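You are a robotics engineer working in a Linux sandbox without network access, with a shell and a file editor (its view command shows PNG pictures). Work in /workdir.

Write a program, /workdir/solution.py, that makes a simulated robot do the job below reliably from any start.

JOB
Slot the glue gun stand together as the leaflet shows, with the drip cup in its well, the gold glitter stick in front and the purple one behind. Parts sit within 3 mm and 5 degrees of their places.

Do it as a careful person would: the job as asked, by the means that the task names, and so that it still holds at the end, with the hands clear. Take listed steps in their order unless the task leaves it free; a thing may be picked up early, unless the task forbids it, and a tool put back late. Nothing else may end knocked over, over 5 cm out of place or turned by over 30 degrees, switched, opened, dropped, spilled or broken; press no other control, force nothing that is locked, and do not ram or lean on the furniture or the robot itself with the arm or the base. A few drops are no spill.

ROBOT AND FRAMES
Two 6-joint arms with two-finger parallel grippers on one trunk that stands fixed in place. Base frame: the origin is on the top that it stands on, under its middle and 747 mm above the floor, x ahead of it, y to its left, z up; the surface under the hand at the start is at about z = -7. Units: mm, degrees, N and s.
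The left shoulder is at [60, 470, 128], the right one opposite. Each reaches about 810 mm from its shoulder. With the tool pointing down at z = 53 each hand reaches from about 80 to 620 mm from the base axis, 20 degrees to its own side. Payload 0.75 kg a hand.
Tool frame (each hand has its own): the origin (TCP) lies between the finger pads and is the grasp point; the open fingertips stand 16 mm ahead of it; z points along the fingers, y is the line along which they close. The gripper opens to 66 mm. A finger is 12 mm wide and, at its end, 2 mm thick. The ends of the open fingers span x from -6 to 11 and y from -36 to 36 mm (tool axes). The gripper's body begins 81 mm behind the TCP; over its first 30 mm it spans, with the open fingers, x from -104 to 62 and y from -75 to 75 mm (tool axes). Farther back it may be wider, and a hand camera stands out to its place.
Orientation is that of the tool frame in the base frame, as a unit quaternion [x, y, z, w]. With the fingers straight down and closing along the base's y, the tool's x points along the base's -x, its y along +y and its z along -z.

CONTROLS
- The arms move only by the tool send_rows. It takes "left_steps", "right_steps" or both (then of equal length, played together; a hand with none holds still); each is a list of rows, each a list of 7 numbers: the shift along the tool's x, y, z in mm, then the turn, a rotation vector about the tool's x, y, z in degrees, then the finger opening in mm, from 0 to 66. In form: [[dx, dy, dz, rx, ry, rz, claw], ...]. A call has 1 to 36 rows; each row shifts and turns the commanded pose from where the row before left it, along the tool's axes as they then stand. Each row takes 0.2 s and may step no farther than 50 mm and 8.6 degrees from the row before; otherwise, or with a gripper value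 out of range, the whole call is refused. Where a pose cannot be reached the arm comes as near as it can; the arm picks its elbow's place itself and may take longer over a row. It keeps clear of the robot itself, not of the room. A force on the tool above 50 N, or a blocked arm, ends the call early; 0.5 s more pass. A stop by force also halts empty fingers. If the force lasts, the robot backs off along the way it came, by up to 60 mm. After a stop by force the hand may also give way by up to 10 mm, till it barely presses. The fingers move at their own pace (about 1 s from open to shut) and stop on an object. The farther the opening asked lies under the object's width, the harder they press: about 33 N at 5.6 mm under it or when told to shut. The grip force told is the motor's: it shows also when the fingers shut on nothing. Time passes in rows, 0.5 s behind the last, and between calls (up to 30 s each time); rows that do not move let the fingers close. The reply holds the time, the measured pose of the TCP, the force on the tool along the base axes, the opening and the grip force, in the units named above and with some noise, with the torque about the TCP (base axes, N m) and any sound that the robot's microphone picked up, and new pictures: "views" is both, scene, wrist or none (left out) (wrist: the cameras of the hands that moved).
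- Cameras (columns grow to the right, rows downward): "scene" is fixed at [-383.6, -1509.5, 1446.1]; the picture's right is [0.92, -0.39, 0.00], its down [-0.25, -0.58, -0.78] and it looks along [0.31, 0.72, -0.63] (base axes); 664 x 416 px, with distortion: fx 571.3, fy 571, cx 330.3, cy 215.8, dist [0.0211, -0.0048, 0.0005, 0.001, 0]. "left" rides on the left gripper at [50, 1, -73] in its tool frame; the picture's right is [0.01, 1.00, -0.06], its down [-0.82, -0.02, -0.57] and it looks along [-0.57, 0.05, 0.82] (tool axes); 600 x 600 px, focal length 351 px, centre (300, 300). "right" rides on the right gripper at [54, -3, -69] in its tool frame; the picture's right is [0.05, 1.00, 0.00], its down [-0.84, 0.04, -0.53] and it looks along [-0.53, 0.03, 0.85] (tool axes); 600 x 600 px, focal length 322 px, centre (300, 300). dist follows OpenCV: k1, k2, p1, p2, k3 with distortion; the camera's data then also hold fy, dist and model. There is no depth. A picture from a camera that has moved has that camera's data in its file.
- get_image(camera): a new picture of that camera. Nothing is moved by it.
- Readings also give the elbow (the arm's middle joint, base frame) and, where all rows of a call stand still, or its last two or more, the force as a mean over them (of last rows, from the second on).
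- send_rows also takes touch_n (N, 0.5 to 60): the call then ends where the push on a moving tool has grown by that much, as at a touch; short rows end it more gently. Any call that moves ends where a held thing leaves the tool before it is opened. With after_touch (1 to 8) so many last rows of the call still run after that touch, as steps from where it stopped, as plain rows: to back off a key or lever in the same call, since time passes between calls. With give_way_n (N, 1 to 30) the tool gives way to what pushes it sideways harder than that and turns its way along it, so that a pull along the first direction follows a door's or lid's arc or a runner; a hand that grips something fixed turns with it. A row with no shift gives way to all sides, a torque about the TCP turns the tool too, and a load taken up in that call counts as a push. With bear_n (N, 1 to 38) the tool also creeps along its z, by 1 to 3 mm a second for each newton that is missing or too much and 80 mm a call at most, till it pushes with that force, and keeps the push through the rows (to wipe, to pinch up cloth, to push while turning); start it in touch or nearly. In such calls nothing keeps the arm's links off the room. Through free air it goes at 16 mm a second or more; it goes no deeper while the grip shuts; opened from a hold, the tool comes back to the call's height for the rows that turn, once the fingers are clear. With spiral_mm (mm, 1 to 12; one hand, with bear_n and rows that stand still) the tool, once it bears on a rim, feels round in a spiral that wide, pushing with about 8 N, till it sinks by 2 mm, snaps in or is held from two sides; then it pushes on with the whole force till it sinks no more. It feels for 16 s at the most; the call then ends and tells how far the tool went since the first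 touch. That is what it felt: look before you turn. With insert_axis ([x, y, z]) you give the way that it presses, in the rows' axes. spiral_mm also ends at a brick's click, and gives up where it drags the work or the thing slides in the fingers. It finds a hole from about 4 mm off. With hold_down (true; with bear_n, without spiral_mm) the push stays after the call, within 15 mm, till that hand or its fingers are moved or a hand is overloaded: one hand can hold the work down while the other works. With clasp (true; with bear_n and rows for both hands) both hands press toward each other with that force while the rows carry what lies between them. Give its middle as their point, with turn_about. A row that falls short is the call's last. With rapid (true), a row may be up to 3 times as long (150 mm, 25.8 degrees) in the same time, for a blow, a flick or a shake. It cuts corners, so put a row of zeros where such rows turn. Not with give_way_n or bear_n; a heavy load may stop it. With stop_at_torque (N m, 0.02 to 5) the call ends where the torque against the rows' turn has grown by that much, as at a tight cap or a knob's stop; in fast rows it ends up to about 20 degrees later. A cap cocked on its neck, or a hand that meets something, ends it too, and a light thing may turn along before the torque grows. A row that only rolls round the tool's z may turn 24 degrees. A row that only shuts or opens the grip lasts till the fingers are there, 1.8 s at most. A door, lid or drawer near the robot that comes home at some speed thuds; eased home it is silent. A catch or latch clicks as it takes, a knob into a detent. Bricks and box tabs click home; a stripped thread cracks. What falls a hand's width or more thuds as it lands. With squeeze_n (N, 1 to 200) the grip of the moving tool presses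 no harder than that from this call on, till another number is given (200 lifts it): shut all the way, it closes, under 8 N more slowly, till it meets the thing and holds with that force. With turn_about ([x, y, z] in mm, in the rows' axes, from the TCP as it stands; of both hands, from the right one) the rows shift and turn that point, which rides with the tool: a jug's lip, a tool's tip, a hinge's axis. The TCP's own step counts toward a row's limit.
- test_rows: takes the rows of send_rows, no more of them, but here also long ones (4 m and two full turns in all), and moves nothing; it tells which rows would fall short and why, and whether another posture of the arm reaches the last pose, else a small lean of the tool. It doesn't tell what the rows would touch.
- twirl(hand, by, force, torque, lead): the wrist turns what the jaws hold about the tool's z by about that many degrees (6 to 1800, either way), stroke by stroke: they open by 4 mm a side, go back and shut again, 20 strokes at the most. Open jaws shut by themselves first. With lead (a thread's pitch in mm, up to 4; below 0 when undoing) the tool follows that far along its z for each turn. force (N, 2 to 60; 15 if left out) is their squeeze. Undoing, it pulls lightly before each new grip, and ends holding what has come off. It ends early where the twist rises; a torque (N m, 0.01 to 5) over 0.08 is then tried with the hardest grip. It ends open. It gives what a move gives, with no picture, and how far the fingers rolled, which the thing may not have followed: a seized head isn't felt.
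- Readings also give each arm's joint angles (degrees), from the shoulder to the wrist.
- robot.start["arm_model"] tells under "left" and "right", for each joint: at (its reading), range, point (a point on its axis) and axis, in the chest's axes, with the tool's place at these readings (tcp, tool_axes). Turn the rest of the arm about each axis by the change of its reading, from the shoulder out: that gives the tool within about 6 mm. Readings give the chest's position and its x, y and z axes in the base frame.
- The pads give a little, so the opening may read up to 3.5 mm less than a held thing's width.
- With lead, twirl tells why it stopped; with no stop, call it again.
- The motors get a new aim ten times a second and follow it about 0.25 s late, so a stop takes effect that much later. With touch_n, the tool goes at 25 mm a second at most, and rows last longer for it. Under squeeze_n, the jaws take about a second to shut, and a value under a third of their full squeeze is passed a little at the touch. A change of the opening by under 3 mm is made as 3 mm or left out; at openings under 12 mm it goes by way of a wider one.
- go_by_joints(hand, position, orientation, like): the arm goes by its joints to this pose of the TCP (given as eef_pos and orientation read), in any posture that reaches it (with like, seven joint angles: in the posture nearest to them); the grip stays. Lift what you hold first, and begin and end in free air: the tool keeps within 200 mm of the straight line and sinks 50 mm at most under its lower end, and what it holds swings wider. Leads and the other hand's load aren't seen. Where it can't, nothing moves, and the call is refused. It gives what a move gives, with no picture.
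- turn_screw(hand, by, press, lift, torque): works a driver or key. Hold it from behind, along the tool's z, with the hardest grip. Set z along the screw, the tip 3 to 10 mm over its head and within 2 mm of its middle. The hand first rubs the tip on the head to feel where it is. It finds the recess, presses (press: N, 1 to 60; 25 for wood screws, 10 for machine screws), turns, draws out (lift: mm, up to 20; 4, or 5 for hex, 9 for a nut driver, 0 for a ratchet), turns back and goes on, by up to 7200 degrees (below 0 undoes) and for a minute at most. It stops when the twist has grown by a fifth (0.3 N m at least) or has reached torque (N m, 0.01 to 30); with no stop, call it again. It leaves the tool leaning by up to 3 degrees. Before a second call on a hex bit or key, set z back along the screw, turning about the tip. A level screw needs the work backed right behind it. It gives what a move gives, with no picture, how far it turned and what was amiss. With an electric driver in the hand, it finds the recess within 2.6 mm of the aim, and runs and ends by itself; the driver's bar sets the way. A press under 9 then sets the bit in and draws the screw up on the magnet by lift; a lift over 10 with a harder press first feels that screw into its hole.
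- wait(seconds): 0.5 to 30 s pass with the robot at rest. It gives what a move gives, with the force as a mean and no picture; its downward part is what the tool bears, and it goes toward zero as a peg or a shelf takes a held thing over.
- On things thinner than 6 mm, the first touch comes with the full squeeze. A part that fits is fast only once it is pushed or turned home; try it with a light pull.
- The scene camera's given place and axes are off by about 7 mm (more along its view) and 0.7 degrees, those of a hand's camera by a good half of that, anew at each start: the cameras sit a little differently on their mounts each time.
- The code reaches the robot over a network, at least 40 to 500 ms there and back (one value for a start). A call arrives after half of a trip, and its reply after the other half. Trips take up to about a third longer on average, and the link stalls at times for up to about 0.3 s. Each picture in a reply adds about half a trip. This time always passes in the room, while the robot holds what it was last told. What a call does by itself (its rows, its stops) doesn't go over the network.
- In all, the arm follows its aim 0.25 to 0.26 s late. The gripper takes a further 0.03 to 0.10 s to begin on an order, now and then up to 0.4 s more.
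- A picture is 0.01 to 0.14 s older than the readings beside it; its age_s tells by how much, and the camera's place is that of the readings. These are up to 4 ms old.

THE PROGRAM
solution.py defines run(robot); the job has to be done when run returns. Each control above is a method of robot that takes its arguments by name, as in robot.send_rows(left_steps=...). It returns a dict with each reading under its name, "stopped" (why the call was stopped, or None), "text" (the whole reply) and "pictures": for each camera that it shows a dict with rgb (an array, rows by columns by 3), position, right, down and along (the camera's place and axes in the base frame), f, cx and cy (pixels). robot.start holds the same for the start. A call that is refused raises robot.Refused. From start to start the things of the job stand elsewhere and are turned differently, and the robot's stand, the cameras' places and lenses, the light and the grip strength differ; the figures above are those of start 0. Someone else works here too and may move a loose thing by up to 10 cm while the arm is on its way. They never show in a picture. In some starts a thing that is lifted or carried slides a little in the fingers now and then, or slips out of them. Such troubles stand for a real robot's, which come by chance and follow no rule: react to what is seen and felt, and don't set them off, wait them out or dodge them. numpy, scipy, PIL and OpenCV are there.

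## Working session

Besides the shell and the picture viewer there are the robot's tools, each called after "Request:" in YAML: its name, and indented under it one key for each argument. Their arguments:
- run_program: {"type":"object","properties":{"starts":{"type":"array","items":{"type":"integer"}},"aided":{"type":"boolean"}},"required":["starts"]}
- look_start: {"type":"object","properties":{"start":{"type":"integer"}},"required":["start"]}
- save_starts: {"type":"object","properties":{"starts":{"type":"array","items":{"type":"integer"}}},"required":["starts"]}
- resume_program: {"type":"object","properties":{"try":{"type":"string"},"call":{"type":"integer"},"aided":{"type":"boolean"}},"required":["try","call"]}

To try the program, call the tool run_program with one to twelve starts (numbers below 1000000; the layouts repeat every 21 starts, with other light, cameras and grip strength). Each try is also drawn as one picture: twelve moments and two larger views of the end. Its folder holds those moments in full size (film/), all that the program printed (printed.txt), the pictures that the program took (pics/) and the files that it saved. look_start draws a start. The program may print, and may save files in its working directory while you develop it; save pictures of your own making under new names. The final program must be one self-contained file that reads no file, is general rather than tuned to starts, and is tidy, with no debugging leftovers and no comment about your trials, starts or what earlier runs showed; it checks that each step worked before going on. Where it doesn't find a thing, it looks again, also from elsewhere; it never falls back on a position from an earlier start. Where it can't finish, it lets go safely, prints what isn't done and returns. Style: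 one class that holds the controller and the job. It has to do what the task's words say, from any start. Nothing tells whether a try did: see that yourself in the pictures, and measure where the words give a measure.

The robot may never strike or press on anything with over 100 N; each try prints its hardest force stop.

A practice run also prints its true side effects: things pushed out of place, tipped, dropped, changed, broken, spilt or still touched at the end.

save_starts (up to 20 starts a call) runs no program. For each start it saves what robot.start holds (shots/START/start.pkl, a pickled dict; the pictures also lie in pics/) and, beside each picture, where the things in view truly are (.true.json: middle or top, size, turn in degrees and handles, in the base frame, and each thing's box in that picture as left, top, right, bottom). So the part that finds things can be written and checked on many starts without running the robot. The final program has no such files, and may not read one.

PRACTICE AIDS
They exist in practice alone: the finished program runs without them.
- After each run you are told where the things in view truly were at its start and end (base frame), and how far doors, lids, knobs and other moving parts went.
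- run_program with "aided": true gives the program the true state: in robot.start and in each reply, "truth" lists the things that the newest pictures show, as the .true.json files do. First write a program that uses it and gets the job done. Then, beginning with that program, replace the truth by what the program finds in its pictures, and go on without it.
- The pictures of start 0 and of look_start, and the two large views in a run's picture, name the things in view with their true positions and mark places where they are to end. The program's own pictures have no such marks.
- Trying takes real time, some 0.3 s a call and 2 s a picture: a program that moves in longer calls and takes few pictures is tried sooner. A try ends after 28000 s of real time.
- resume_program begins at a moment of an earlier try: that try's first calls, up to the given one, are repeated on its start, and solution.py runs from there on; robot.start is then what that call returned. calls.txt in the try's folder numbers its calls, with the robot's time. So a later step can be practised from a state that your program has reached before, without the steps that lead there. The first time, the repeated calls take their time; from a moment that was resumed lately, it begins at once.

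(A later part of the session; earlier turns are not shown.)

```bash
cd /workdir && cat build.sh && wc -l src/*.py && cat src/core.py
```

```text
#!/bin/bash
# build.sh [final]
cd /workdir
if [ "$1" = final ]; then cat src/{core,shapes,kit,ctl,job}.py | grep -v '#DBG' > solution.py
else cat src/{core,shapes,kit,ctl,job,devhook}.py $1 > solution.py; fi
python -c "import ast;ast.parse(open('solution.py').read())"; wc -l solution.py
  330 src/core.py
  303 src/ctl.py
   34 src/devhook.py
  336 src/job.py
   35 src/kit.py
   79 src/shapes.py
 1117 total
import itertools
from functools import lru_cache
from types import SimpleNamespace as Record

import cv2
import numpy as np
from scipy.spatial import ConvexHull
from scipy.spatial.transform import Rotation

DEG = np.pi / 180
BLACK = 0.025  # light level under which contrast is mostly grain


# ---------------------------------------------------------------- poses (4 x 4, mm)

def pose(p=(0, 0, 0), rot=None, yaw=0.0):
    T = np.eye(4)
    T[:3, :3] = turn([0, 0, yaw]) if rot is None else rot
    T[:3, 3] = p
    return T


def turn(degrees):
    return cv2.Rodrigues(np.array(degrees, float) * DEG)[0]


def turn_of(rot):
    return Rotation.from_matrix(rot[:3, :3]).as_rotvec() / DEG


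def yaw_of(T):
    return np.arctan2(T[1, 0], T[0, 0]) / DEG


def inv(T):
    return pose(-T[:3, :3].T @ T[:3, 3], T[:3, :3].T)


def apply(T, points):
    return np.asarray(points, float) @ T[:3, :3].T + T[:3, 3]


def nudged(T, step, about=None):
    """T shifted by step[:3] and turned by step[3:] about a point, all in the outer frame."""
    about = T[:3, 3] if about is None else np.asarray(about, float)
    rot = turn(step[3:]) if len(step) > 3 else np.eye(3)
    return pose(about + step[:3] - rot @ about, rot) @ T


def step_to(goal, T):
    return np.r_[goal[:3, 3] - T[:3, 3], turn_of(goal[:3, :3] @ T[:3, :3].T)]


def length(v):
    return np.linalg.norm(v, axis=-1)


def unit(v):
    return v / (length(v)[..., None] + 1e-12)


# ---------------------------------------------------------------- shapes

def circle(x, y, r, n=32):
    a = np.arange(n) * 2 * np.pi / n
    return np.c_[x + r * np.cos(a), y + r * np.sin(a)]


def oblong(x, y, w, h, r=0.0):
    arc = np.linspace(0, 90, 4) if r else np.zeros(1)
    return np.array([[x + sx * (w / 2 - r) + r * np.cos((a + 90 * i) * DEG),
                      y + sy * (h / 2 - r) + r * np.sin((a + 90 * i) * DEG)]
                     for i, (sx, sy) in enumerate([(1, 1), (-1, 1), (-1, -1), (1, -1)]) for a in arc])


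def prism(outline, low, high, holes=(), axes=(0, 1, 2), gap=2.0):
    """An outline drawn out along axes[2]. Its edges are rows of: point, direction, the two faces' normals, crease."""
    loops = [np.array(outline, float)] + [np.array(hole, float)[::-1] for hole in holes]
    edges = []

    def spread(span):
        n = max(1, round(span / gap))
        return (np.arange(n) + 0.5) / n * span

    for is_hole, loop in enumerate(loops):
        runs = np.roll(loop, -1, 0) - loop
        along = unit(runs)
        out = np.c_[along[:, 1], -along[:, 0]]
        for i, corner in enumerate(loop):
            for level, up in [(high, 1)] if is_hole else [(high, 1), (low, -1)]:
                edges += [[*(corner + s * along[i]), level, *along[i], 0, 0, 0, up, *out[i], 0, 1]
                          for s in spread(length(runs[i]))]
            if out[i - 1] @ along[i] < 0:
                edges += [[*corner, low + s, 0, 0, 1, *out[i - 1], 0, *out[i], 0, out[i - 1] @ out[i] < 0.6]
                          for s in spread(high - low)]
    edges, order = np.array(edges), np.argsort(axes)
    at, along, face_a, face_b = (edges[:, i:i + 3][:, order] for i in (0, 3, 6, 9))
    return Record(at=at, along=along, face_a=face_a, face_b=face_b, crease=edges[:, 12] > 0, axes=list(axes),
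                  starts=np.vstack(loops), runs=np.vstack([np.roll(loop, -1, 0) - loop for loop in loops]),
                  corners=len(loops[0]), box=np.array([[*loops[0].min(0), low], [*loops[0].max(0), high]]))


def blocks(solid, points, eye):
    """Which of the lines of sight from the points to the eye pass through the solid."""
    p, d = points[:, solid.axes], (eye - points)[:, solid.axes] + 1e-9
    bounds = (solid.box[:, None] - p) / d
    enter, leave = np.maximum(bounds.min(0).max(1), 0), np.minimum(bounds.max(0).min(1), 1)
    hit = enter < leave
    if hit.any():
        a = (p + enter[:, None] * d)[hit, None, :2] - solid.starts
        d, e = d[hit, None, :2], solid.runs
        det = e[:, 0] * d[..., 1] - e[:, 1] * d[..., 0] + 1e-12
        on_edge = (a[..., 0] * d[..., 1] - a[..., 1] * d[..., 0]) / det
        on_ray = (a[..., 0] * e[:, 1] - a[..., 1] * e[:, 0]) / det
        crossed = (on_edge >= 0) & (on_edge < 1) & (on_ray > -1e-7)
        hit[hit] = (crossed.sum(1) % 2 == 1) | (crossed & (on_ray < (leave - enter)[hit, None])).any(1)
    return hit


# ---------------------------------------------------------------- fitting shapes to pictures

def project(view, points):
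    q = apply(inv(view.T), points)
    return view.f * q[..., :2] / np.maximum(q[..., 2:], 1.0) + view.centre


def pick(image, uv):
    u, v = (np.clip(np.rint(uv[..., i]).astype(int), 0, image.shape[1 - i] - 1) for i in (0, 1))
    return image[v, u]


def edge_maps(image):
    """How strong an edge each pixel has, for eight directions, at three degrees of blur."""
    image = np.log(cv2.GaussianBlur(image, (0, 0), 0.9) + BLACK)
    gx, gy = (cv2.Sobel(image, -1, *d, scale=1 / 8) for d in ((1, 0), (0, 1)))
    xx, yy, xy = (gx * gx).sum(2), (gy * gy).sum(2), (gx * gy).sum(2)
    size, angle = np.sqrt(xx + yy), np.arctan2(2 * xy, xx - yy)
    size = size ** 2 / (size ** 2 + 0.08 ** 2) * (size / (cv2.dilate(size, np.ones((5, 5))) + 1e-6)) ** 2
    maps = np.dstack([size * np.maximum(np.cos(angle - i * np.pi / 4), 0) ** 2 for i in range(8)])
    return [cv2.GaussianBlur(cv2.dilate(maps, np.ones((n, n))), (0, 0), n / 2) for n in (9, 5, 3)]


def seen_edges(view, body, T, others=()):
    """The edge points of a body at T that the view shows, with their pixels and the normals there."""
    eye = apply(inv(T), view.T[:3, 3])
    rows = []
    for s in body.solids:
        a, b = (((eye - s.at) * n).sum(1) > 0 for n in (s.face_a, s.face_b))
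        rows.append(np.c_[s.at, s.along, unit(s.face_a + s.face_b), a ^ b][(a ^ b) | (a & s.crease)])
    rows = np.vstack(rows)
    at, along, out = apply(T, rows[:, :3]), rows[:, 3:6] @ T[:3, :3].T, rows[:, 6:9] @ T[:3, :3].T
    uv = project(view, at)
    run = project(view, at + along) - uv
    keep = pick(view.free, uv) & (length(run) > 0.25) & (apply(inv(view.T), at)[:, 2] > 15)
    for thing, where in [(body, T)] + [(o, o.T) for o in others if o is not body]:
        back = inv(where)
        for s in thing.solids:
            keep[keep] = ~blocks(s, apply(back, (at + 0.3 * out)[keep]), apply(back, view.T[:3, 3]))
    normal = unit(np.c_[run[:, 1], -run[:, 0]])
    normal *= np.where(((project(view, at + out) - uv) * normal).sum(1) < 0, -1, 1)[:, None]
    return Record(at=at[keep], uv=uv[keep], normal=normal[keep], rim=rows[keep, 9] > 0)


def pixel_rates(view, at, about):
    """Pixels moved per mm of shift and per degree of turn about a point."""
    q = apply(inv(view.T), at)
    rate = np.zeros((len(at), 2, 3))
    rate[:, 0, 0] = rate[:, 1, 1] = 1
    rate[:, :, 2] = -q[:, :2] / q[:, 2:]
    rate = rate * (view.f / q[:, 2, None, None]) @ view.T[:3, :3].T
    return np.dstack([rate, np.cross((at - about)[:, None], rate) * DEG])


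def edge_offsets(view, edges, reach):
    """For each edge point, how many pixels along its normal the picture's edge lies, and how clear that is."""
    s = np.arange(-reach - 1.5, reach + 1.6, 0.5)
    tangent = edges.normal[:, ::-1] * [1, -1]
    line = edges.uv[:, None] + s[:, None] * edges.normal[:, None]
    strips = [cv2.remap(view.image, (line + t * tangent[:, None]).astype("f4"), None, cv2.INTER_CUBIC,
                        borderMode=cv2.BORDER_REPLICATE) for t in (-1.5, 0, 1.5)]
    profile = sum(strips) / 3
    rise = profile[:, 2:] - profile[:, :-2]
    slope, contrast = length(rise), length(rise[:, 1:-1] / (profile[:, 2:-2] + BLACK))
    askew = length(strips[2] - strips[0])[:, 2:-2] / 3
    left, mid, right = slope[:, :-2], slope[:, 1:-1], slope[:, 2:]
    peak = (mid >= left) & (mid > right) & (askew < 0.6 * mid)
    clear = peak * contrast ** 2 / (contrast ** 2 + 0.09 ** 2)
    best = np.arange(len(mid)), np.argmax(clear * contrast ** 0.3 * np.exp(-0.7 * (s[2:-2] / reach) ** 2), 1)
    fine = (left - right)[best] / np.minimum((left - 2 * mid + right)[best], -1e-9) / 4
    return s[2:-2][best[1]] + np.clip(fine, -0.5, 0.5), clear[best]


def rough_steps(views, edges, about, sigma, rng, keep=3):
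    """The few steps within sigma that lay the edges best on the pictures' edges: a random search, coarse to fine."""
    sets = []
    for view, e in zip(views, edges):
        if view.maps is None:
            view.maps = edge_maps(view.image)
        i = rng.permutation(len(e.at))[:200]
        bins = np.rint(np.arctan2(e.normal[i, 1], e.normal[i, 0]) / (np.pi / 8)).astype(int) % 8
        sets.append((view, e.uv[i], pixel_rates(view, e.at[i], about), bins))
    rates = np.vstack([rate.reshape(-1, 6) for _, _, rate, _ in sets])
    if len(rates) < 20:
        return [np.zeros(6)]
    metric = 2 * rates.T @ rates / len(rates)
    steps = np.vstack([np.zeros(6), rng.normal(size=(2500, 6)) * sigma])
    for level, radius in ((0, 6.0), (0, 4.0), (1, 2.5), (1, 1.5), (2, 1.0), (2, 1.0)):
        score = -0.004 * ((steps / sigma) ** 2).sum(1)
        for view, uv, rate, bins in sets:
            px = np.clip(uv[..., None] + rate @ steps.T + 0.5, 0, len(view.free) - 1).astype(int)
            score += view.maps[level][px[:, 1], px[:, 0], bins[:, None]].sum(0) * 2 / len(rates)
        left, best = steps[np.argsort(-score)[:400]], []
        while len(left) and len(best) < 12:
            best.append(left[0])
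            d = left - left[0]
            left = left[(d @ metric * d).sum(1) > max(radius, 2.5) ** 2]
        spread = np.linalg.cholesky(np.linalg.inv(3 * metric / radius ** 2 + np.diag(2 / sigma ** 2)))
        steps = np.vstack([best, np.repeat(best, 60, 0) + rng.normal(size=(60 * len(best), 6)) @ spread.T])
    return best[:keep]


def fit(views, edges_at, about, sigma, rough=True):
    """The rigid motion, of about sigma, that lays edges_at(view, motion) on the edges in the pictures."""
    sigma, about, results = np.array(sigma, float), np.array(about, float), []
    starts = [np.zeros(6)]
    if rough:
        starts = rough_steps(views, [edges_at(v, np.eye(4)) for v in views], about, sigma, np.random.default_rng(0))
    for step in starts:
        for reach, scale in ((5, 2.0), (3, 1.2), (2, 0.7), (2, 0.5)):
            rates, offsets, clear = [np.zeros((0, 6))], [np.zeros(0)], [np.zeros(0)]
            for view in views:
                e = edges_at(view, nudged(np.eye(4), step, about))
                if len(e.at):
                    rates.append((pixel_rates(view, e.at, about + step[:3]) * e.normal[..., None]).sum(1))
                    for store, values in zip((offsets, clear), edge_offsets(view, e, reach)):
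                        store.append(values)
            rates, offsets, clear = np.vstack(rates), np.concatenate(offsets), np.concatenate(clear)
            change = np.zeros(6)
            for _ in range(6):
                weight = clear / (1 + ((offsets - rates @ change) / scale) ** 2) ** 1.5
                normal = (rates.T * weight) @ rates / 2 + np.diag(1 / sigma ** 2)
                change = np.linalg.solve(normal, (rates.T * weight) @ offsets / 2 - step / sigma ** 2)
            step = step + change
        met = (clear * np.exp(-0.5 * (offsets - rates @ change) ** 2 / 0.8 ** 2)).sum()
        results.append(Record(motion=nudged(np.eye(4), step, about), step=step, count=len(clear),
                              match=met / (len(clear) + 10), doubt=np.linalg.inv(normal)))
    return max(results, key=lambda r: r.match - 0.003 * ((r.step / sigma) ** 2).sum())


def fit_body(views, body, T, sigma, others=(), about=(0, 0, 0), rough=True):
    """A body's pose near T; sigma is in mm and degrees along and about the body's own axes."""
    local = [Record(**{**vars(v), "T": inv(T) @ v.T}) for v in views]
    near = [Record(**{**vars(o), "T": inv(T) @ o.T}) for o in others if o is not body]
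    result = fit(local, lambda v, motion: seen_edges(v, body, motion, near), about, sigma, rough)
    for view, copy in zip(views, local):
        view.maps = copy.maps
    result.T = T @ result.motion
    return result


def silhouette(view, solids, T):
    mask = np.zeros(view.free.shape, "u1")
    for s in solids:
        a, b = s.starts, s.starts + s.runs
        low, high = (np.full((len(a), 1), level) for level in s.box[:, 2])
        walls = np.stack([np.c_[a, low], np.c_[b, low], np.c_[b, high], np.c_[a, high]], 1)
        walls = apply(T, walls[..., np.argsort(s.axes)])[:s.corners]
        for face in [walls[:, 0], walls[:, 3], *walls]:
            fill(mask, view, face)
    return mask > 0


def fill(mask, view, polygon):
    """Draws what lies in front of the camera of a flat polygon."""
    depth = apply(inv(view.T), polygon)[:, 2] - 5
    if depth.min() < 0:
        pairs = zip(polygon, np.roll(polygon, -1, 0), depth, np.roll(depth, -1))
        polygon = [p for a, b, da, db in pairs
                   for p in [a] * int(da > 0) + ([a + (b - a) * da / (da - db)] if da * db < 0 else [])]
    if len(polygon):
        cv2.fillPoly(mask, [np.rint(project(view, polygon) * 8).astype("i4")], 1, shift=3)


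def grown(mask, pixels):
    """The mask with its rim moved out by so many pixels, or in if they are below zero."""
    change = cv2.dilate if pixels > 0 else cv2.erode
    return change(mask.astype("u1"), np.ones((2 * abs(pixels) + 1,) * 2, "u1")) > 0


# ---------------------------------------------------------------- the arms

def forward(arm, q):
    """The tool's pose at joint angles q, and how it moves with each degree of them."""
    T, axes, points = np.eye(4), [], []
    for axis, point, angle in zip(arm.axes, arm.points, q - arm.zero):
        axes.append(T[:3, :3] @ axis)
        points.append(apply(T, point))
        rot = turn(axis * angle)
        T = T @ pose(point - rot @ point, rot)
    T = T @ arm.home
    return T, np.c_[np.cross(axes, T[:3, 3] - points) * DEG, axes].T


def inverse(arm, T, q):
    """The joint angles near q that bring the tool to T, or None."""
    for _ in range(30):
        now, rates = forward(arm, q)
        error = step_to(T, now)
        if abs(error).max() < 1e-3:
            return q
        change = np.linalg.lstsq(rates, error, rcond=None)[0]
        q = q + change * min(1, 25 / abs(change).max())
        q[2] = max(q[2], 2)
    return None


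def between(a, b, mm, degrees):
    """Evenly spaced poses after a, up to b."""
    step = step_to(b, a)
    n = int(max(length(step[:3]) / mm, length(step[3:]) / degrees)) + 1
    return [nudged(a, step * (i + 1) / n) for i in range(n)]


def hand_pose(p, heading, lean=0.0):
    """A tool that points down with its camera looking toward the heading; lean swings the fingers that way."""
    return pose(p, turn([0, 0, heading]) @ turn([0, 180 - lean, 0]))


def raised(T, mm):
    return nudged(T, [0, 0, mm])
```

```bash
cd /workdir && cat src/shapes.py src/kit.py
```

```text
# The kit at its nominal size. The stand's frame has its origin in the middle of the base's top,
# x from the well to the sticks' holes, y from the front to the back.
BOARD_Z = -18.0
WELL = (-64, 0)
STICK_HOLES = [(85, -30), (85, 30)]
SIDE_RACKS = [(-230, -45), (-230, 40)]
REST_RACKS = [(190, -20), (265, -20)]
STICK_RACKS = [(186, 115), (234, 115)]
BASE = [prism(oblong(0, 0, 200, 110, 6), BOARD_Z, 0,
              [circle(*WELL, 24, 48), *(circle(*xy, 6.05, 16) for xy in STICK_HOLES),
               *(oblong(x, y, w, 6.7) for x, w in ((-7, 20.7), (40, 30.7)) for y in (-22, 22))], gap=2.5)]
RACKS = [*(prism(oblong(x, y, 110, 30, 3), BOARD_Z, -2, [oblong(x - 27, y, 20.7, 6.7), oblong(x + 20, y, 30.7, 6.7)],
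                 gap=4) for x, y in SIDE_RACKS),
         *(prism(oblong(*xy, 28, 92, 3), BOARD_Z, -2, [oblong(*xy, 7.2, 77.6)], gap=4) for xy in REST_RACKS),
         prism(oblong(210, 115, 85, 32, 3), BOARD_Z, 0, [circle(*xy, 6.3, 16) for xy in STICK_RACKS], gap=4),
         *(prism(oblong(*cleat), BOARD_Z, -12, gap=5) for cleat in
           ((-105.5, 0, 8, 40), (105.5, 0, 8, 40), (-65, -60.5, 40, 8), (65, 60.5, 40, 8))),
         prism(oblong(0, 40, 840, 310), BOARD_Z - 9, BOARD_Z, gap=14)]
PAD = np.array([3.0, 0, 11])  # the middle of the pads' ends in the tool frame
FINGER = np.array([[-16.15, 4, -25], [-1.6, 0, 15.75], [8.5, 0, 15.75], [8.5, 1.65, 15.75], [18.55, 25.8, -37.3]])


def plate(outline):
    return [prism(outline, -3, 3, axes=(0, 2, 1), gap=1.5)]


def rest_plate(height, mouth):
    half = [(16.5, 0), (18.5, 3.5), (18.5, 14), (25.5, 14), (25.5, 3.5), (27.5, 0), (38, 0), (38, height - 4),
            (34, height), (mouth + 9, height), (mouth + 4.2, height - 12), (mouth, height - 16)]
    return plate(half + [(-x, z) for x, z in half[::-1]])


SIDE = plate([(-45, 12), (-37, 12), (-37, 1.7), (-17, 1.7), (-17, 12), (5, 12), (5, 1.7), (35, 1.7), (35, 12), (45, 12),
              (45, 82.8), (43.4, 86), (33, 81.6), (31.5, 78.3), (31.5, 62), (24.5, 62), (24.5, 75.7), (23.1, 79.1),
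              (-25.3, 62.1), (-26.5, 58.6), (-26.5, 42), (-33.5, 42), (-33.5, 56.5), (-35.1, 59.8), (-43.7, 56),
              (-45, 52.4)])
NOZZLE_REST = rest_plate(50, 5)
BARREL_REST = rest_plate(56, 9)
CUP = [prism(circle(0, 0, 22.9, 48), 1, 26.1, [circle(0, 0, 19.8, 48)])]
STICK = [prism(circle(0, 0, 5.5, 24), 0, 100, gap=1.5)]

# Hues beside the board's own, as (log red / green, log yellow / blue).
HUES = [("plain", 0, 0), ("plain", 0.15, 0.3), ("plain", 0.3, -0.1), ("wood", 0.55, 0.7), ("wood", 0.5, 1.05),
        ("wood", 0.8, 0.95), ("wood", 0.75, 1.45), ("gold", 0.72, 2.15), ("pink", 1.1, 0.4), ("purple", 1.1, -0.7),
        ("green", -0.6, 0.55), ("teal", -0.55, -0.25), ("teal", -1.3, -0.55)]


def hues(image):
    red, green, blue = np.moveaxis(np.log(image + 0.004), -1, 0)
    return np.stack([red - green, (red + green) / 2 - blue], -1)


def coloured(view, colour):
    return np.array([name == colour for name, *_ in HUES])[view.hue] & view.free


def finger_lines(opening):
    return [FINGER * [1, side, 1] + [0, side * opening / 2, 0] for side in (1, -1)]


@lru_cache(None)
def hand_blocks(opening):
    """The hand as convex blocks in the tool frame, each from two levels of (z, x from, x to, y from, y to)."""
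    g = opening / 2
    levels = [[(-68, -30, 24, -76, 76), (-100, -30, 24, -76, 76)], [(-100, -36, 36, -38, 38), (-240, -36, 36, -38, 38)],
              [(-88, -113, -30, -24, 24), (-150, -113, -30, -24, 24)], [(-60, 36, 76, -18, 18), (-95, 20, 76, -18, 18)]]
    for s in (1, -1):
        knuckle = (-37, -21, 19, s * g, s * (g + 26))
        levels += [[(16, -2, 9, s * g, s * (g + 2)), knuckle], [knuckle, (-68, -22, 20, s * g, s * (g + 32))]]
    return [ConvexHull([[x, y, z] for z, x0, x1, y0, y1 in block for x in (x0, x1) for y in (y0, y1)])
            for block in levels]


@lru_cache(None)
def hand_points(opening):
    pairs = np.array([pair for block in hand_blocks(opening) for pair in itertools.combinations(block.points, 2)])
    return np.unique(np.linspace(pairs[:, 0], pairs[:, 1], 5).reshape(-1, 3), axis=0)


def grips(point, width, opening, headings=(0, 180), leans=(0, 10, 20, 30, 40, -12)):
    """Tool poses, in a part's frame, that put the pads' ends on either side of a point."""
    return [Record(T=hand_pose(point, heading, lean) @ pose(-PAD), point=point, width=width, opening=opening,
                   cost=abs(lean - 5) / 10) for heading in headings for lean in leans]


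def kit():
    """The loose parts in the leaflet's order.

    seat: where it belongs; gates: the heights over the seat at which it has to find an opening; spins: turns that
    leave it the same; lies: how it can rest on a level top; cover: how much of it shows its colour at the least.
    """
    def part(name, solids, colour, seat, gates, height, holds, **more):
        return Record(**{**dict(name=name, solids=solids, colour=colour, seat=seat, gates=gates, holds=holds, T=None,
                                middle=np.array([0, 0, height / 2]), squeeze=200, cover=0.6, round=False, spins=[0],
                                racks=[], lies=[np.eye(4)], done=False, tries=0), **more})

    sides = [pose((*xy, -14)) for xy in SIDE_RACKS]
    side = grips((1, 0, 46), 6, 24)
    rests = dict(spins=[0, 180], racks=[pose((*xy, -14), yaw=90) for xy in REST_RACKS])
    nozzle, barrel = (grips((0, 0, z), 6, 20) for z in (26, 30))
    round_ = dict(round=True, spins=range(0, 360, 30))
    sticks = [pose((*xy, -14)) for xy in STICK_RACKS]
    stick = grips((0, 0, 74), 11, 30, [0])
    return [part("back side", SIDE, "wood", pose((20, 22, -12)), [12], 80, side, racks=sides[::-1]),
            part("front side", SIDE, "wood", pose((20, -22, -12)), [12], 80, side, racks=sides),
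            part("nozzle rest", NOZZLE_REST, "pink", pose((-10, 0, 16), yaw=90), [33, 14], 50, nozzle, **rests),
            part("barrel rest", BARREL_REST, "green", pose((48, 0, 36), yaw=90), [33, 14], 56, barrel, **rests),
            part("drip cup", CUP, "teal", pose((*WELL, -13)), [13], 26, grips((0, 0, 24), 45, 62, [0]),
                 squeeze=14, cover=0.4, **round_),
            part("gold stick", STICK, "gold", pose((*STICK_HOLES[0], -14)), [14], 100, stick, racks=sticks, **round_),
            part("purple stick", STICK, "purple", pose((*STICK_HOLES[1], -14)), [14], 100, stick, racks=sticks[::-1],
                 **round_)]
```

```bash
cd /workdir && cat src/ctl.py
```

```text
JOINTS = [0, 1, 3, 4, 5, 6]  # the readings' third joint is fixed
PLAY = np.array([0.12, 0.7, 0.25, 0.15, 0.15, 0.15])  # degrees by which friction holds each joint back
SAG = np.array([0, 0.45, 0, 0, 0, 0])
MOST_TRAIL = np.array([8, 8, 12, 2, 2, 2])
TRAVEL_Z = 200.0


class Setback(Exception):
    """A step did not work out."""


class StandBuilder:
    """Drives the two arms and builds the stand. Poses are in the stand's frame and at the kit's nominal size."""

    def __init__(self, robot):
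        self.robot = robot
        self.arms = self.left, self.right = self.new_arm("left", 8), self.new_arm("right", 23)
        self.take_readings(robot.start)
        # What the pictures calibrate: the base's x, y, turn and z, the kit's size, the board's x, y and turn,
        # and for each arm the offsets of its joints, of its foot and of its camera.
        self.state = np.r_[315, -50, -90, 20, 1, 315, -50, -90, np.zeros(30)]
        offsets = [1.2, 0.5, 0.5, 3, 2.5, 2.5] + [3] * 3 + [0.3] * 3 + [0.4] * 3
        spread = np.diag([60, 120, 6, 10, 0.05, 0.8, 0.8, 0.4] + offsets * 2)
        spread[5:8, :3] = spread[:3, :3]
        self.doubt = spread @ spread.T
        self.base = Record(solids=BASE, T=np.eye(4))
        self.racks = Record(solids=RACKS, T=np.eye(4))
        self.parts = kit()

    def new_arm(self, name, slot):
        start = self.robot.start
        model, chest = start["arm_model"][name], np.array(start["chest position"])
        home = pose(model["tcp"] + chest, Rotation.from_matrix(np.transpose(model["tool_axes"])).as_matrix())
        mount = inv(home) @ self.camera_reading(start["pictures"][name])
        zero = np.array(model["at"])[JOINTS]
        return Record(name=name, side=1 if name == "left" else -1, plan=None, slot=slot, home=home, aim=home, axes=unit(np.array(model["axis"])[JOINTS]),
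                      points=np.array(model["point"])[JOINTS] + chest, zero=zero, goal=zero,
                      limits=np.array(model["range"])[JOINTS], told_mount=mount, mount=mount, claw=66.0,
                      way=np.zeros(6), trail=np.zeros(6), part=None, grip=np.eye(4), view=None)

    def other(self, arm):
        return self.right if arm is self.left else self.left

    # ------------------------------------------------------------ readings and calibration

    @staticmethod
    def camera_reading(picture):
        axes = np.transpose([picture["right"], picture["down"], picture["along"]])
        return pose(picture["position"], Rotation.from_matrix(axes).as_matrix())

    def take_readings(self, reply):
        for arm in self.arms:
            T = pose(reply[arm.name + "_eef_pos"], Rotation.from_quat(reply[arm.name + "_orientation"]).as_matrix())
            told = np.array(reply[arm.name + "_joint angles"])[JOINTS]
            near, rates = forward(arm, told)  # the pose's reading refines the rounded angles
            arm.q = told + np.linalg.solve(rates.T @ rates + np.eye(6), rates.T @ step_to(T, near))
            arm.width = reply[arm.name + "_grip_width"]
            arm.force = np.array(reply.get(arm.name + "_mean force", reply[arm.name + "_ft_force"]))

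    @property
    def size(self):
        return self.state[4]

    def to_stand(self, T, state=None):
        x, y, yaw, z, size = (self.state if state is None else state)[:5]
        T = inv(pose((x, y, z), yaw=yaw)) @ T
        return pose(T[:3, 3] / size, T[:3, :3])

    def tool(self, arm, q=None, state=None, camera=False):
        """Where the tool, or its camera, truly is at these joint readings."""
        own = (self.state if state is None else state)[arm.slot:arm.slot + 15]
        T = nudged(forward(arm, (arm.q if q is None else q) + own[:6])[0], own[6:9])
        return self.to_stand(T @ nudged(arm.mount, own[9:], PAD) if camera else T, state)

    def board(self, state):
        return self.to_stand(pose((*state[5:7], state[3]), yaw=state[7]), state)

    def joints_for(self, arm, T, near=None, spare=3.0):
        """The joint readings that truly put the tool at T, or None if it is out of reach."""
        (x, y, yaw, z, size), own = self.state[:5], self.state[arm.slot:arm.slot + 15]
        T = nudged(pose((x, y, z), yaw=yaw) @ pose(T[:3, 3] * size, T[:3, :3]), -own[6:9])
        if near is None:
            out = T[:3, 3] - arm.points[0]
            bearing, up = np.arctan2(out[1], out[0]) / DEG, arm.axes[0, 2]
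            roll = (bearing - np.arctan2(-T[0, 1], T[1, 1]) / DEG + 180) % 360 - 180
            near = np.array([bearing * up, 20, 70, 0, 80, roll * up])
        q = inverse(arm, T, near + own[:6])
        if q is None:
            return None
        q = q - own[:6]
        low = arm.limits[:, 0] + spare + [0, 0, 15 + spare, 0, 0, 0]
        return q if (q > low).all() and (q < arm.limits[:, 1] - spare).all() else None

    def calibrate(self, arm, view, body, least=(0.5, 40)):
        """A Kalman step that takes in where a picture shows the base or the racks.

        True if it shows them, False if they aren't where they should be, None if they are out of its view.
        """
        edges = seen_edges(view, body, body.T, self.things())
        if len(edges.at) < least[1]:
            return None
        middle = pose(apply(inv(body.T), edges.at.mean(0)))

        def expected(state):
            def place(s):
                where = self.board(s) if body is self.racks else np.eye(4)
                return view.T @ inv(self.tool(arm, view.q, s, camera=True)) @ where @ middle
            T = place(state)
            return T, np.transpose([step_to(place(state + 1e-4 * one), T) / 1e-4 for one in np.eye(len(state))])

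        state, (T, rates) = self.state, expected(self.state)
        sigma = np.minimum(2 * np.sqrt(np.diag(rates @ self.doubt @ rates.T)), [10, 10, 14, 3, 3, 4])
        seen = fit_body([view], body, body.T, sigma, self.things(), middle[:3, 3])
        dbg("   cal", "base" if body is self.base else "racks", "m%.2f n%d" % (seen.match, seen.count), seen.step)  #DBG
        if seen.match < least[0]:
            return False
        for _ in range(3):
            gain = self.doubt @ rates.T @ np.linalg.inv(rates @ self.doubt @ rates.T + seen.doubt)
            before, state = state, self.state + gain @ (step_to(seen.T @ middle, T) + rates @ (state - self.state))
            doubt = self.doubt - gain @ rates @ self.doubt
            if abs(state - before).max() < 2:
                break
            T, rates = expected(state)
        for part in self.parts:
            if part.T is not None and (abs(part.T[:2, 3]) > [100, 55]).any():
                part.T = self.board(state) @ inv(self.racks.T) @ part.T
        self.state, self.doubt, self.racks.T = state, (doubt + doubt.T) / 2, self.board(state)
        view.T = self.tool(arm, view.q, camera=True)
        return True

    def loosen(self, first, *spread):
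        """Lets some of the calibration change: joints have backlash, and the base has play between its cleats."""
        index = first + np.arange(len(spread))
        self.doubt[index, index] += np.square(spread)

    # ------------------------------------------------------------ moving

    def send(self, arm, path, rest=0, **options):
        """Sends the arm through these joint angles, each joint led by its play in the way that it turns."""
        rows, aims, at = [], [], arm.aim
        for q in path:
            arm.way, arm.goal = np.clip(arm.way + (q - arm.goal) / 0.1, -1, 1), q
            for T in between(at, forward(arm, q - SAG + arm.way * PLAY)[0], 48, 8.3):
                step = inv(at) @ T
                shift, spin = np.round(step[:3, 3], 1), np.round(turn_of(step), 2)  # as fine as the robot takes them
                at = at @ pose(shift, turn(spin))
                rows.append([*shift.tolist(), *spin.tolist(), arm.claw])
                aims.append(at)
        rows, aims = rows + [[0.0] * 6 + [arm.claw]] * rest, aims + [at] * rest
        for i in range(0, len(rows), 36):
            reply = self.robot.send_rows(**{arm.name + "_steps": rows[i:i + 36]}, **options)
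            self.take_readings(reply)
            arm.aim = aims[i:i + 36][-1]
            if reply["stopped"] or "out of reach" in reply["text"]:
                dbg("STOP", arm.name, reply["stopped"], "reach" in reply["text"], step_to(forward(arm, arm.q)[0], arm.aim))  #DBG
                arm.aim, arm.goal = forward(arm, arm.q)[0], arm.q
                raise Setback(f"the {arm.name} hand was stopped")

    def route(self, arm, poses, speed):
        """The joint angles along straight lines through the poses, or None if one is out of reach."""
        path, at = [arm.goal], self.tool(arm, arm.goal)
        for goal in poses:
            for T in between(at, goal, speed, 7):
                path.append(self.joints_for(arm, T, path[-1], spare=-1 if len(path) < 4 else 1))
                if path[-1] is None:
                    return None
            at = goal
        return path[1:]

    def go(self, arm, *poses, speed=28.0):
        path = self.route(arm, poses, speed)
        if path is None:
            raise Setback(f"the {arm.name} hand can't reach")
        self.send(arm, path)

    def tip(self, arm):
        """The pose of the part that a hand holds, or else of its tool."""
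        return self.tool(arm) @ arm.grip

    def creep(self, arm, T, gain=0.7, speed=3.0):
        """Moves the tip to T, allowing for what it trailed by in the moves before. Returns what it misses T by."""
        self.go(arm, nudged(T, arm.trail) @ inv(arm.grip), speed=speed)
        miss = step_to(T, self.tip(arm))
        arm.trail = np.clip(arm.trail + np.multiply(gain, miss), -MOST_TRAIL, MOST_TRAIL)
        dbg("  creep z %.1f" % T[2, 3], "miss", miss, "trail", arm.trail[:3], "F", arm.force)  #DBG
        return miss

    def travel(self, arm, T):
        """Up, across above everything on the board, and down to T."""
        here, arm.trail = self.tool(arm), np.zeros(6)
        height = TRAVEL_Z if arm.part else TRAVEL_Z - 45
        up, over = (raised(X, max(height - X[2, 3], 0)) for X in (here, T))
        if self.route(arm, [up, over, T], 28) is not None:
            return self.go(arm, up, over, T)
        if up[2, 3] > here[2, 3] + 8:
            self.go(arm, up)
        q = self.joints_for(arm, over)
        if q is None:
            raise Setback(f"the {arm.name} hand can't reach")
        self.send(arm, np.linspace(arm.q, q, int(abs(q - arm.q).max() / 4) + 2)[1:])
        self.go(arm, T)

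    def set_claw(self, arm, opening, **options):
        arm.claw = float(opening)
        self.send(arm, [], rest=3, **options)

    # ------------------------------------------------------------ seeing

    def picture(self, arm):
        picture = self.robot.get_image(camera=arm.name)["pictures"][arm.name]
        image = cv2.GaussianBlur((picture["rgb"].astype("f4") / 255) ** 2.2, (0, 0), 0.6)
        free = np.zeros(image.shape[:2], bool)
        free[4:-4, 4:-4] = True
        return Record(image=image, free=free, f=picture["f"], centre=np.array([picture["cx"], picture["cy"]]) - 0.5,
                      maps=None, q=arm.q)

    def find_mount(self, arm, view):
        """Where the camera sits on the hand, from the fingers in its picture."""
        shares = [(1, 0, 0.03, 0.8, 40), (1, 2, 0.2, 0.8, 12), (3, 4, 0.05, 0.6, 40)]
        at, along = np.hstack([[line[a] + np.linspace(*share)[:, None] * (line[b] - line[a]),
                                np.tile(unit(line[b] - line[a]), (share[2], 1))]
                               for line in finger_lines(arm.width) for a, b, *share in shares])

        def edges_at(v, motion):
            points = apply(motion, at)
            uv = project(v, points)
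            keep = pick(v.free, uv)
            normal = unit((project(v, points + along) - uv)[:, ::-1] * [1, -1])
            return Record(at=points[keep], uv=uv[keep], normal=normal[keep])

        view.T = arm.told_mount
        seen = fit([view], edges_at, (0, 0, 10), [4, 4, 4, 0.1, 0.1, 0.3])
        dbg("mount", arm.name, seen.step, seen.match)  #DBG
        if seen.match > 0.45:
            arm.mount = inv(seen.motion) @ arm.told_mount
        return seen.match > 0.45

    def mask_hands(self, arm, view, both=True):
        mask = np.zeros(view.free.shape, "u1")
        own = Record(T=arm.mount, f=view.f, centre=view.centre)
        for line, side in zip(finger_lines(arm.width), (1, -1)):
            uv = project(own, [line[0] * 2 - line[1], *line, line[-1] + [0, side * 80, 0]])
            cv2.fillPoly(mask, [np.vstack([uv, uv[-1] + [0, 1500], uv[0] + [0, 900]]).astype("i4")], 1)
        if both:
            other = self.other(arm)
            for block in hand_blocks(round(other.width)):
                corners = apply(self.tool(other), block.points / self.size)
                for face in block.simplices:
                    fill(mask, view, corners[face])
        view.free = view.free & ~grown(mask, 4)

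    def guess_camera(self, view):
        """The camera's pose, shifted so that the base-shaped patch of wood in its picture lies at the origin."""
        xs, ys = np.arange(-330, 330, 3), np.arange(-180, 180, 3)
        points = np.dstack([*np.meshgrid(xs, ys), np.zeros((len(ys), len(xs)))])
        uv = project(view, points)
        seen = pick(view.free, uv)
        warmth = pick(hues(view.image).sum(2), uv)
        if seen.sum() < 500:
            return view.T
        wood = seen * np.where(warmth > np.percentile(warmth[seen], 25) + 1.3, 1, -1)
        pattern = np.pad(np.ones((35, 64), "f4"), 8, constant_values=-0.6)
        row, column = np.unravel_index(np.argmax(cv2.filter2D(wood.astype("f4"), -1, pattern)), wood.shape)
        return nudged(view.T, -points[row, column])

    def things(self):
        for arm in self.arms:
            if arm.part:
                arm.part.T = self.tip(arm)
        return [self.base, self.racks] + [part for part in self.parts if part.T is not None]

    def look(self, arm, first=False):
        """A picture from a hand's camera, with the camera's pose found from the base and the racks in it."""
        view = self.picture(arm)
        mounted = not first or self.find_mount(arm, view)
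        self.loosen(arm.slot, 0.04, 0.04, 0.05, 0.12, 0.12, 0.12)
        view.T = self.tool(arm, camera=True)
        self.mask_hands(arm, view, both=not first)
        if first:
            view.T = self.guess_camera(view)
            view.placed = mounted and self.calibrate(arm, view, self.base, (0.6, 200))
        else:
            view.placed = self.calibrate(arm, view, self.base)
            if view.placed is False:
                doubt = self.doubt.copy()
                self.loosen(0, 3, 3, 2)
                view.placed = self.calibrate(arm, view, self.base)
                self.doubt = self.doubt if view.placed else doubt
        if (view.placed or not first) and not any(a.part for a in self.arms):
            self.calibrate(arm, view, self.racks)
        board = silhouette(view, RACKS[-1:], self.racks.T) & view.free & ~silhouette(view, BASE, np.eye(4))
        if board.sum() > 15000 or arm.view is None:
            tint = np.median(view.image[board if board.any() else view.free], 0)
            view.tint = tint / tint.mean()
        else:
            view.tint = arm.view.tint
        hue = hues(cv2.GaussianBlur(view.image, (0, 0), 0.7) / view.tint)
        view.hue = np.argmin([(hue[..., 0] - a) ** 2 + (hue[..., 1] - b) ** 2 for _, a, b in HUES], 0)
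        arm.view = view
        dbg_look(self, arm, view)  #DBG
        return view
```

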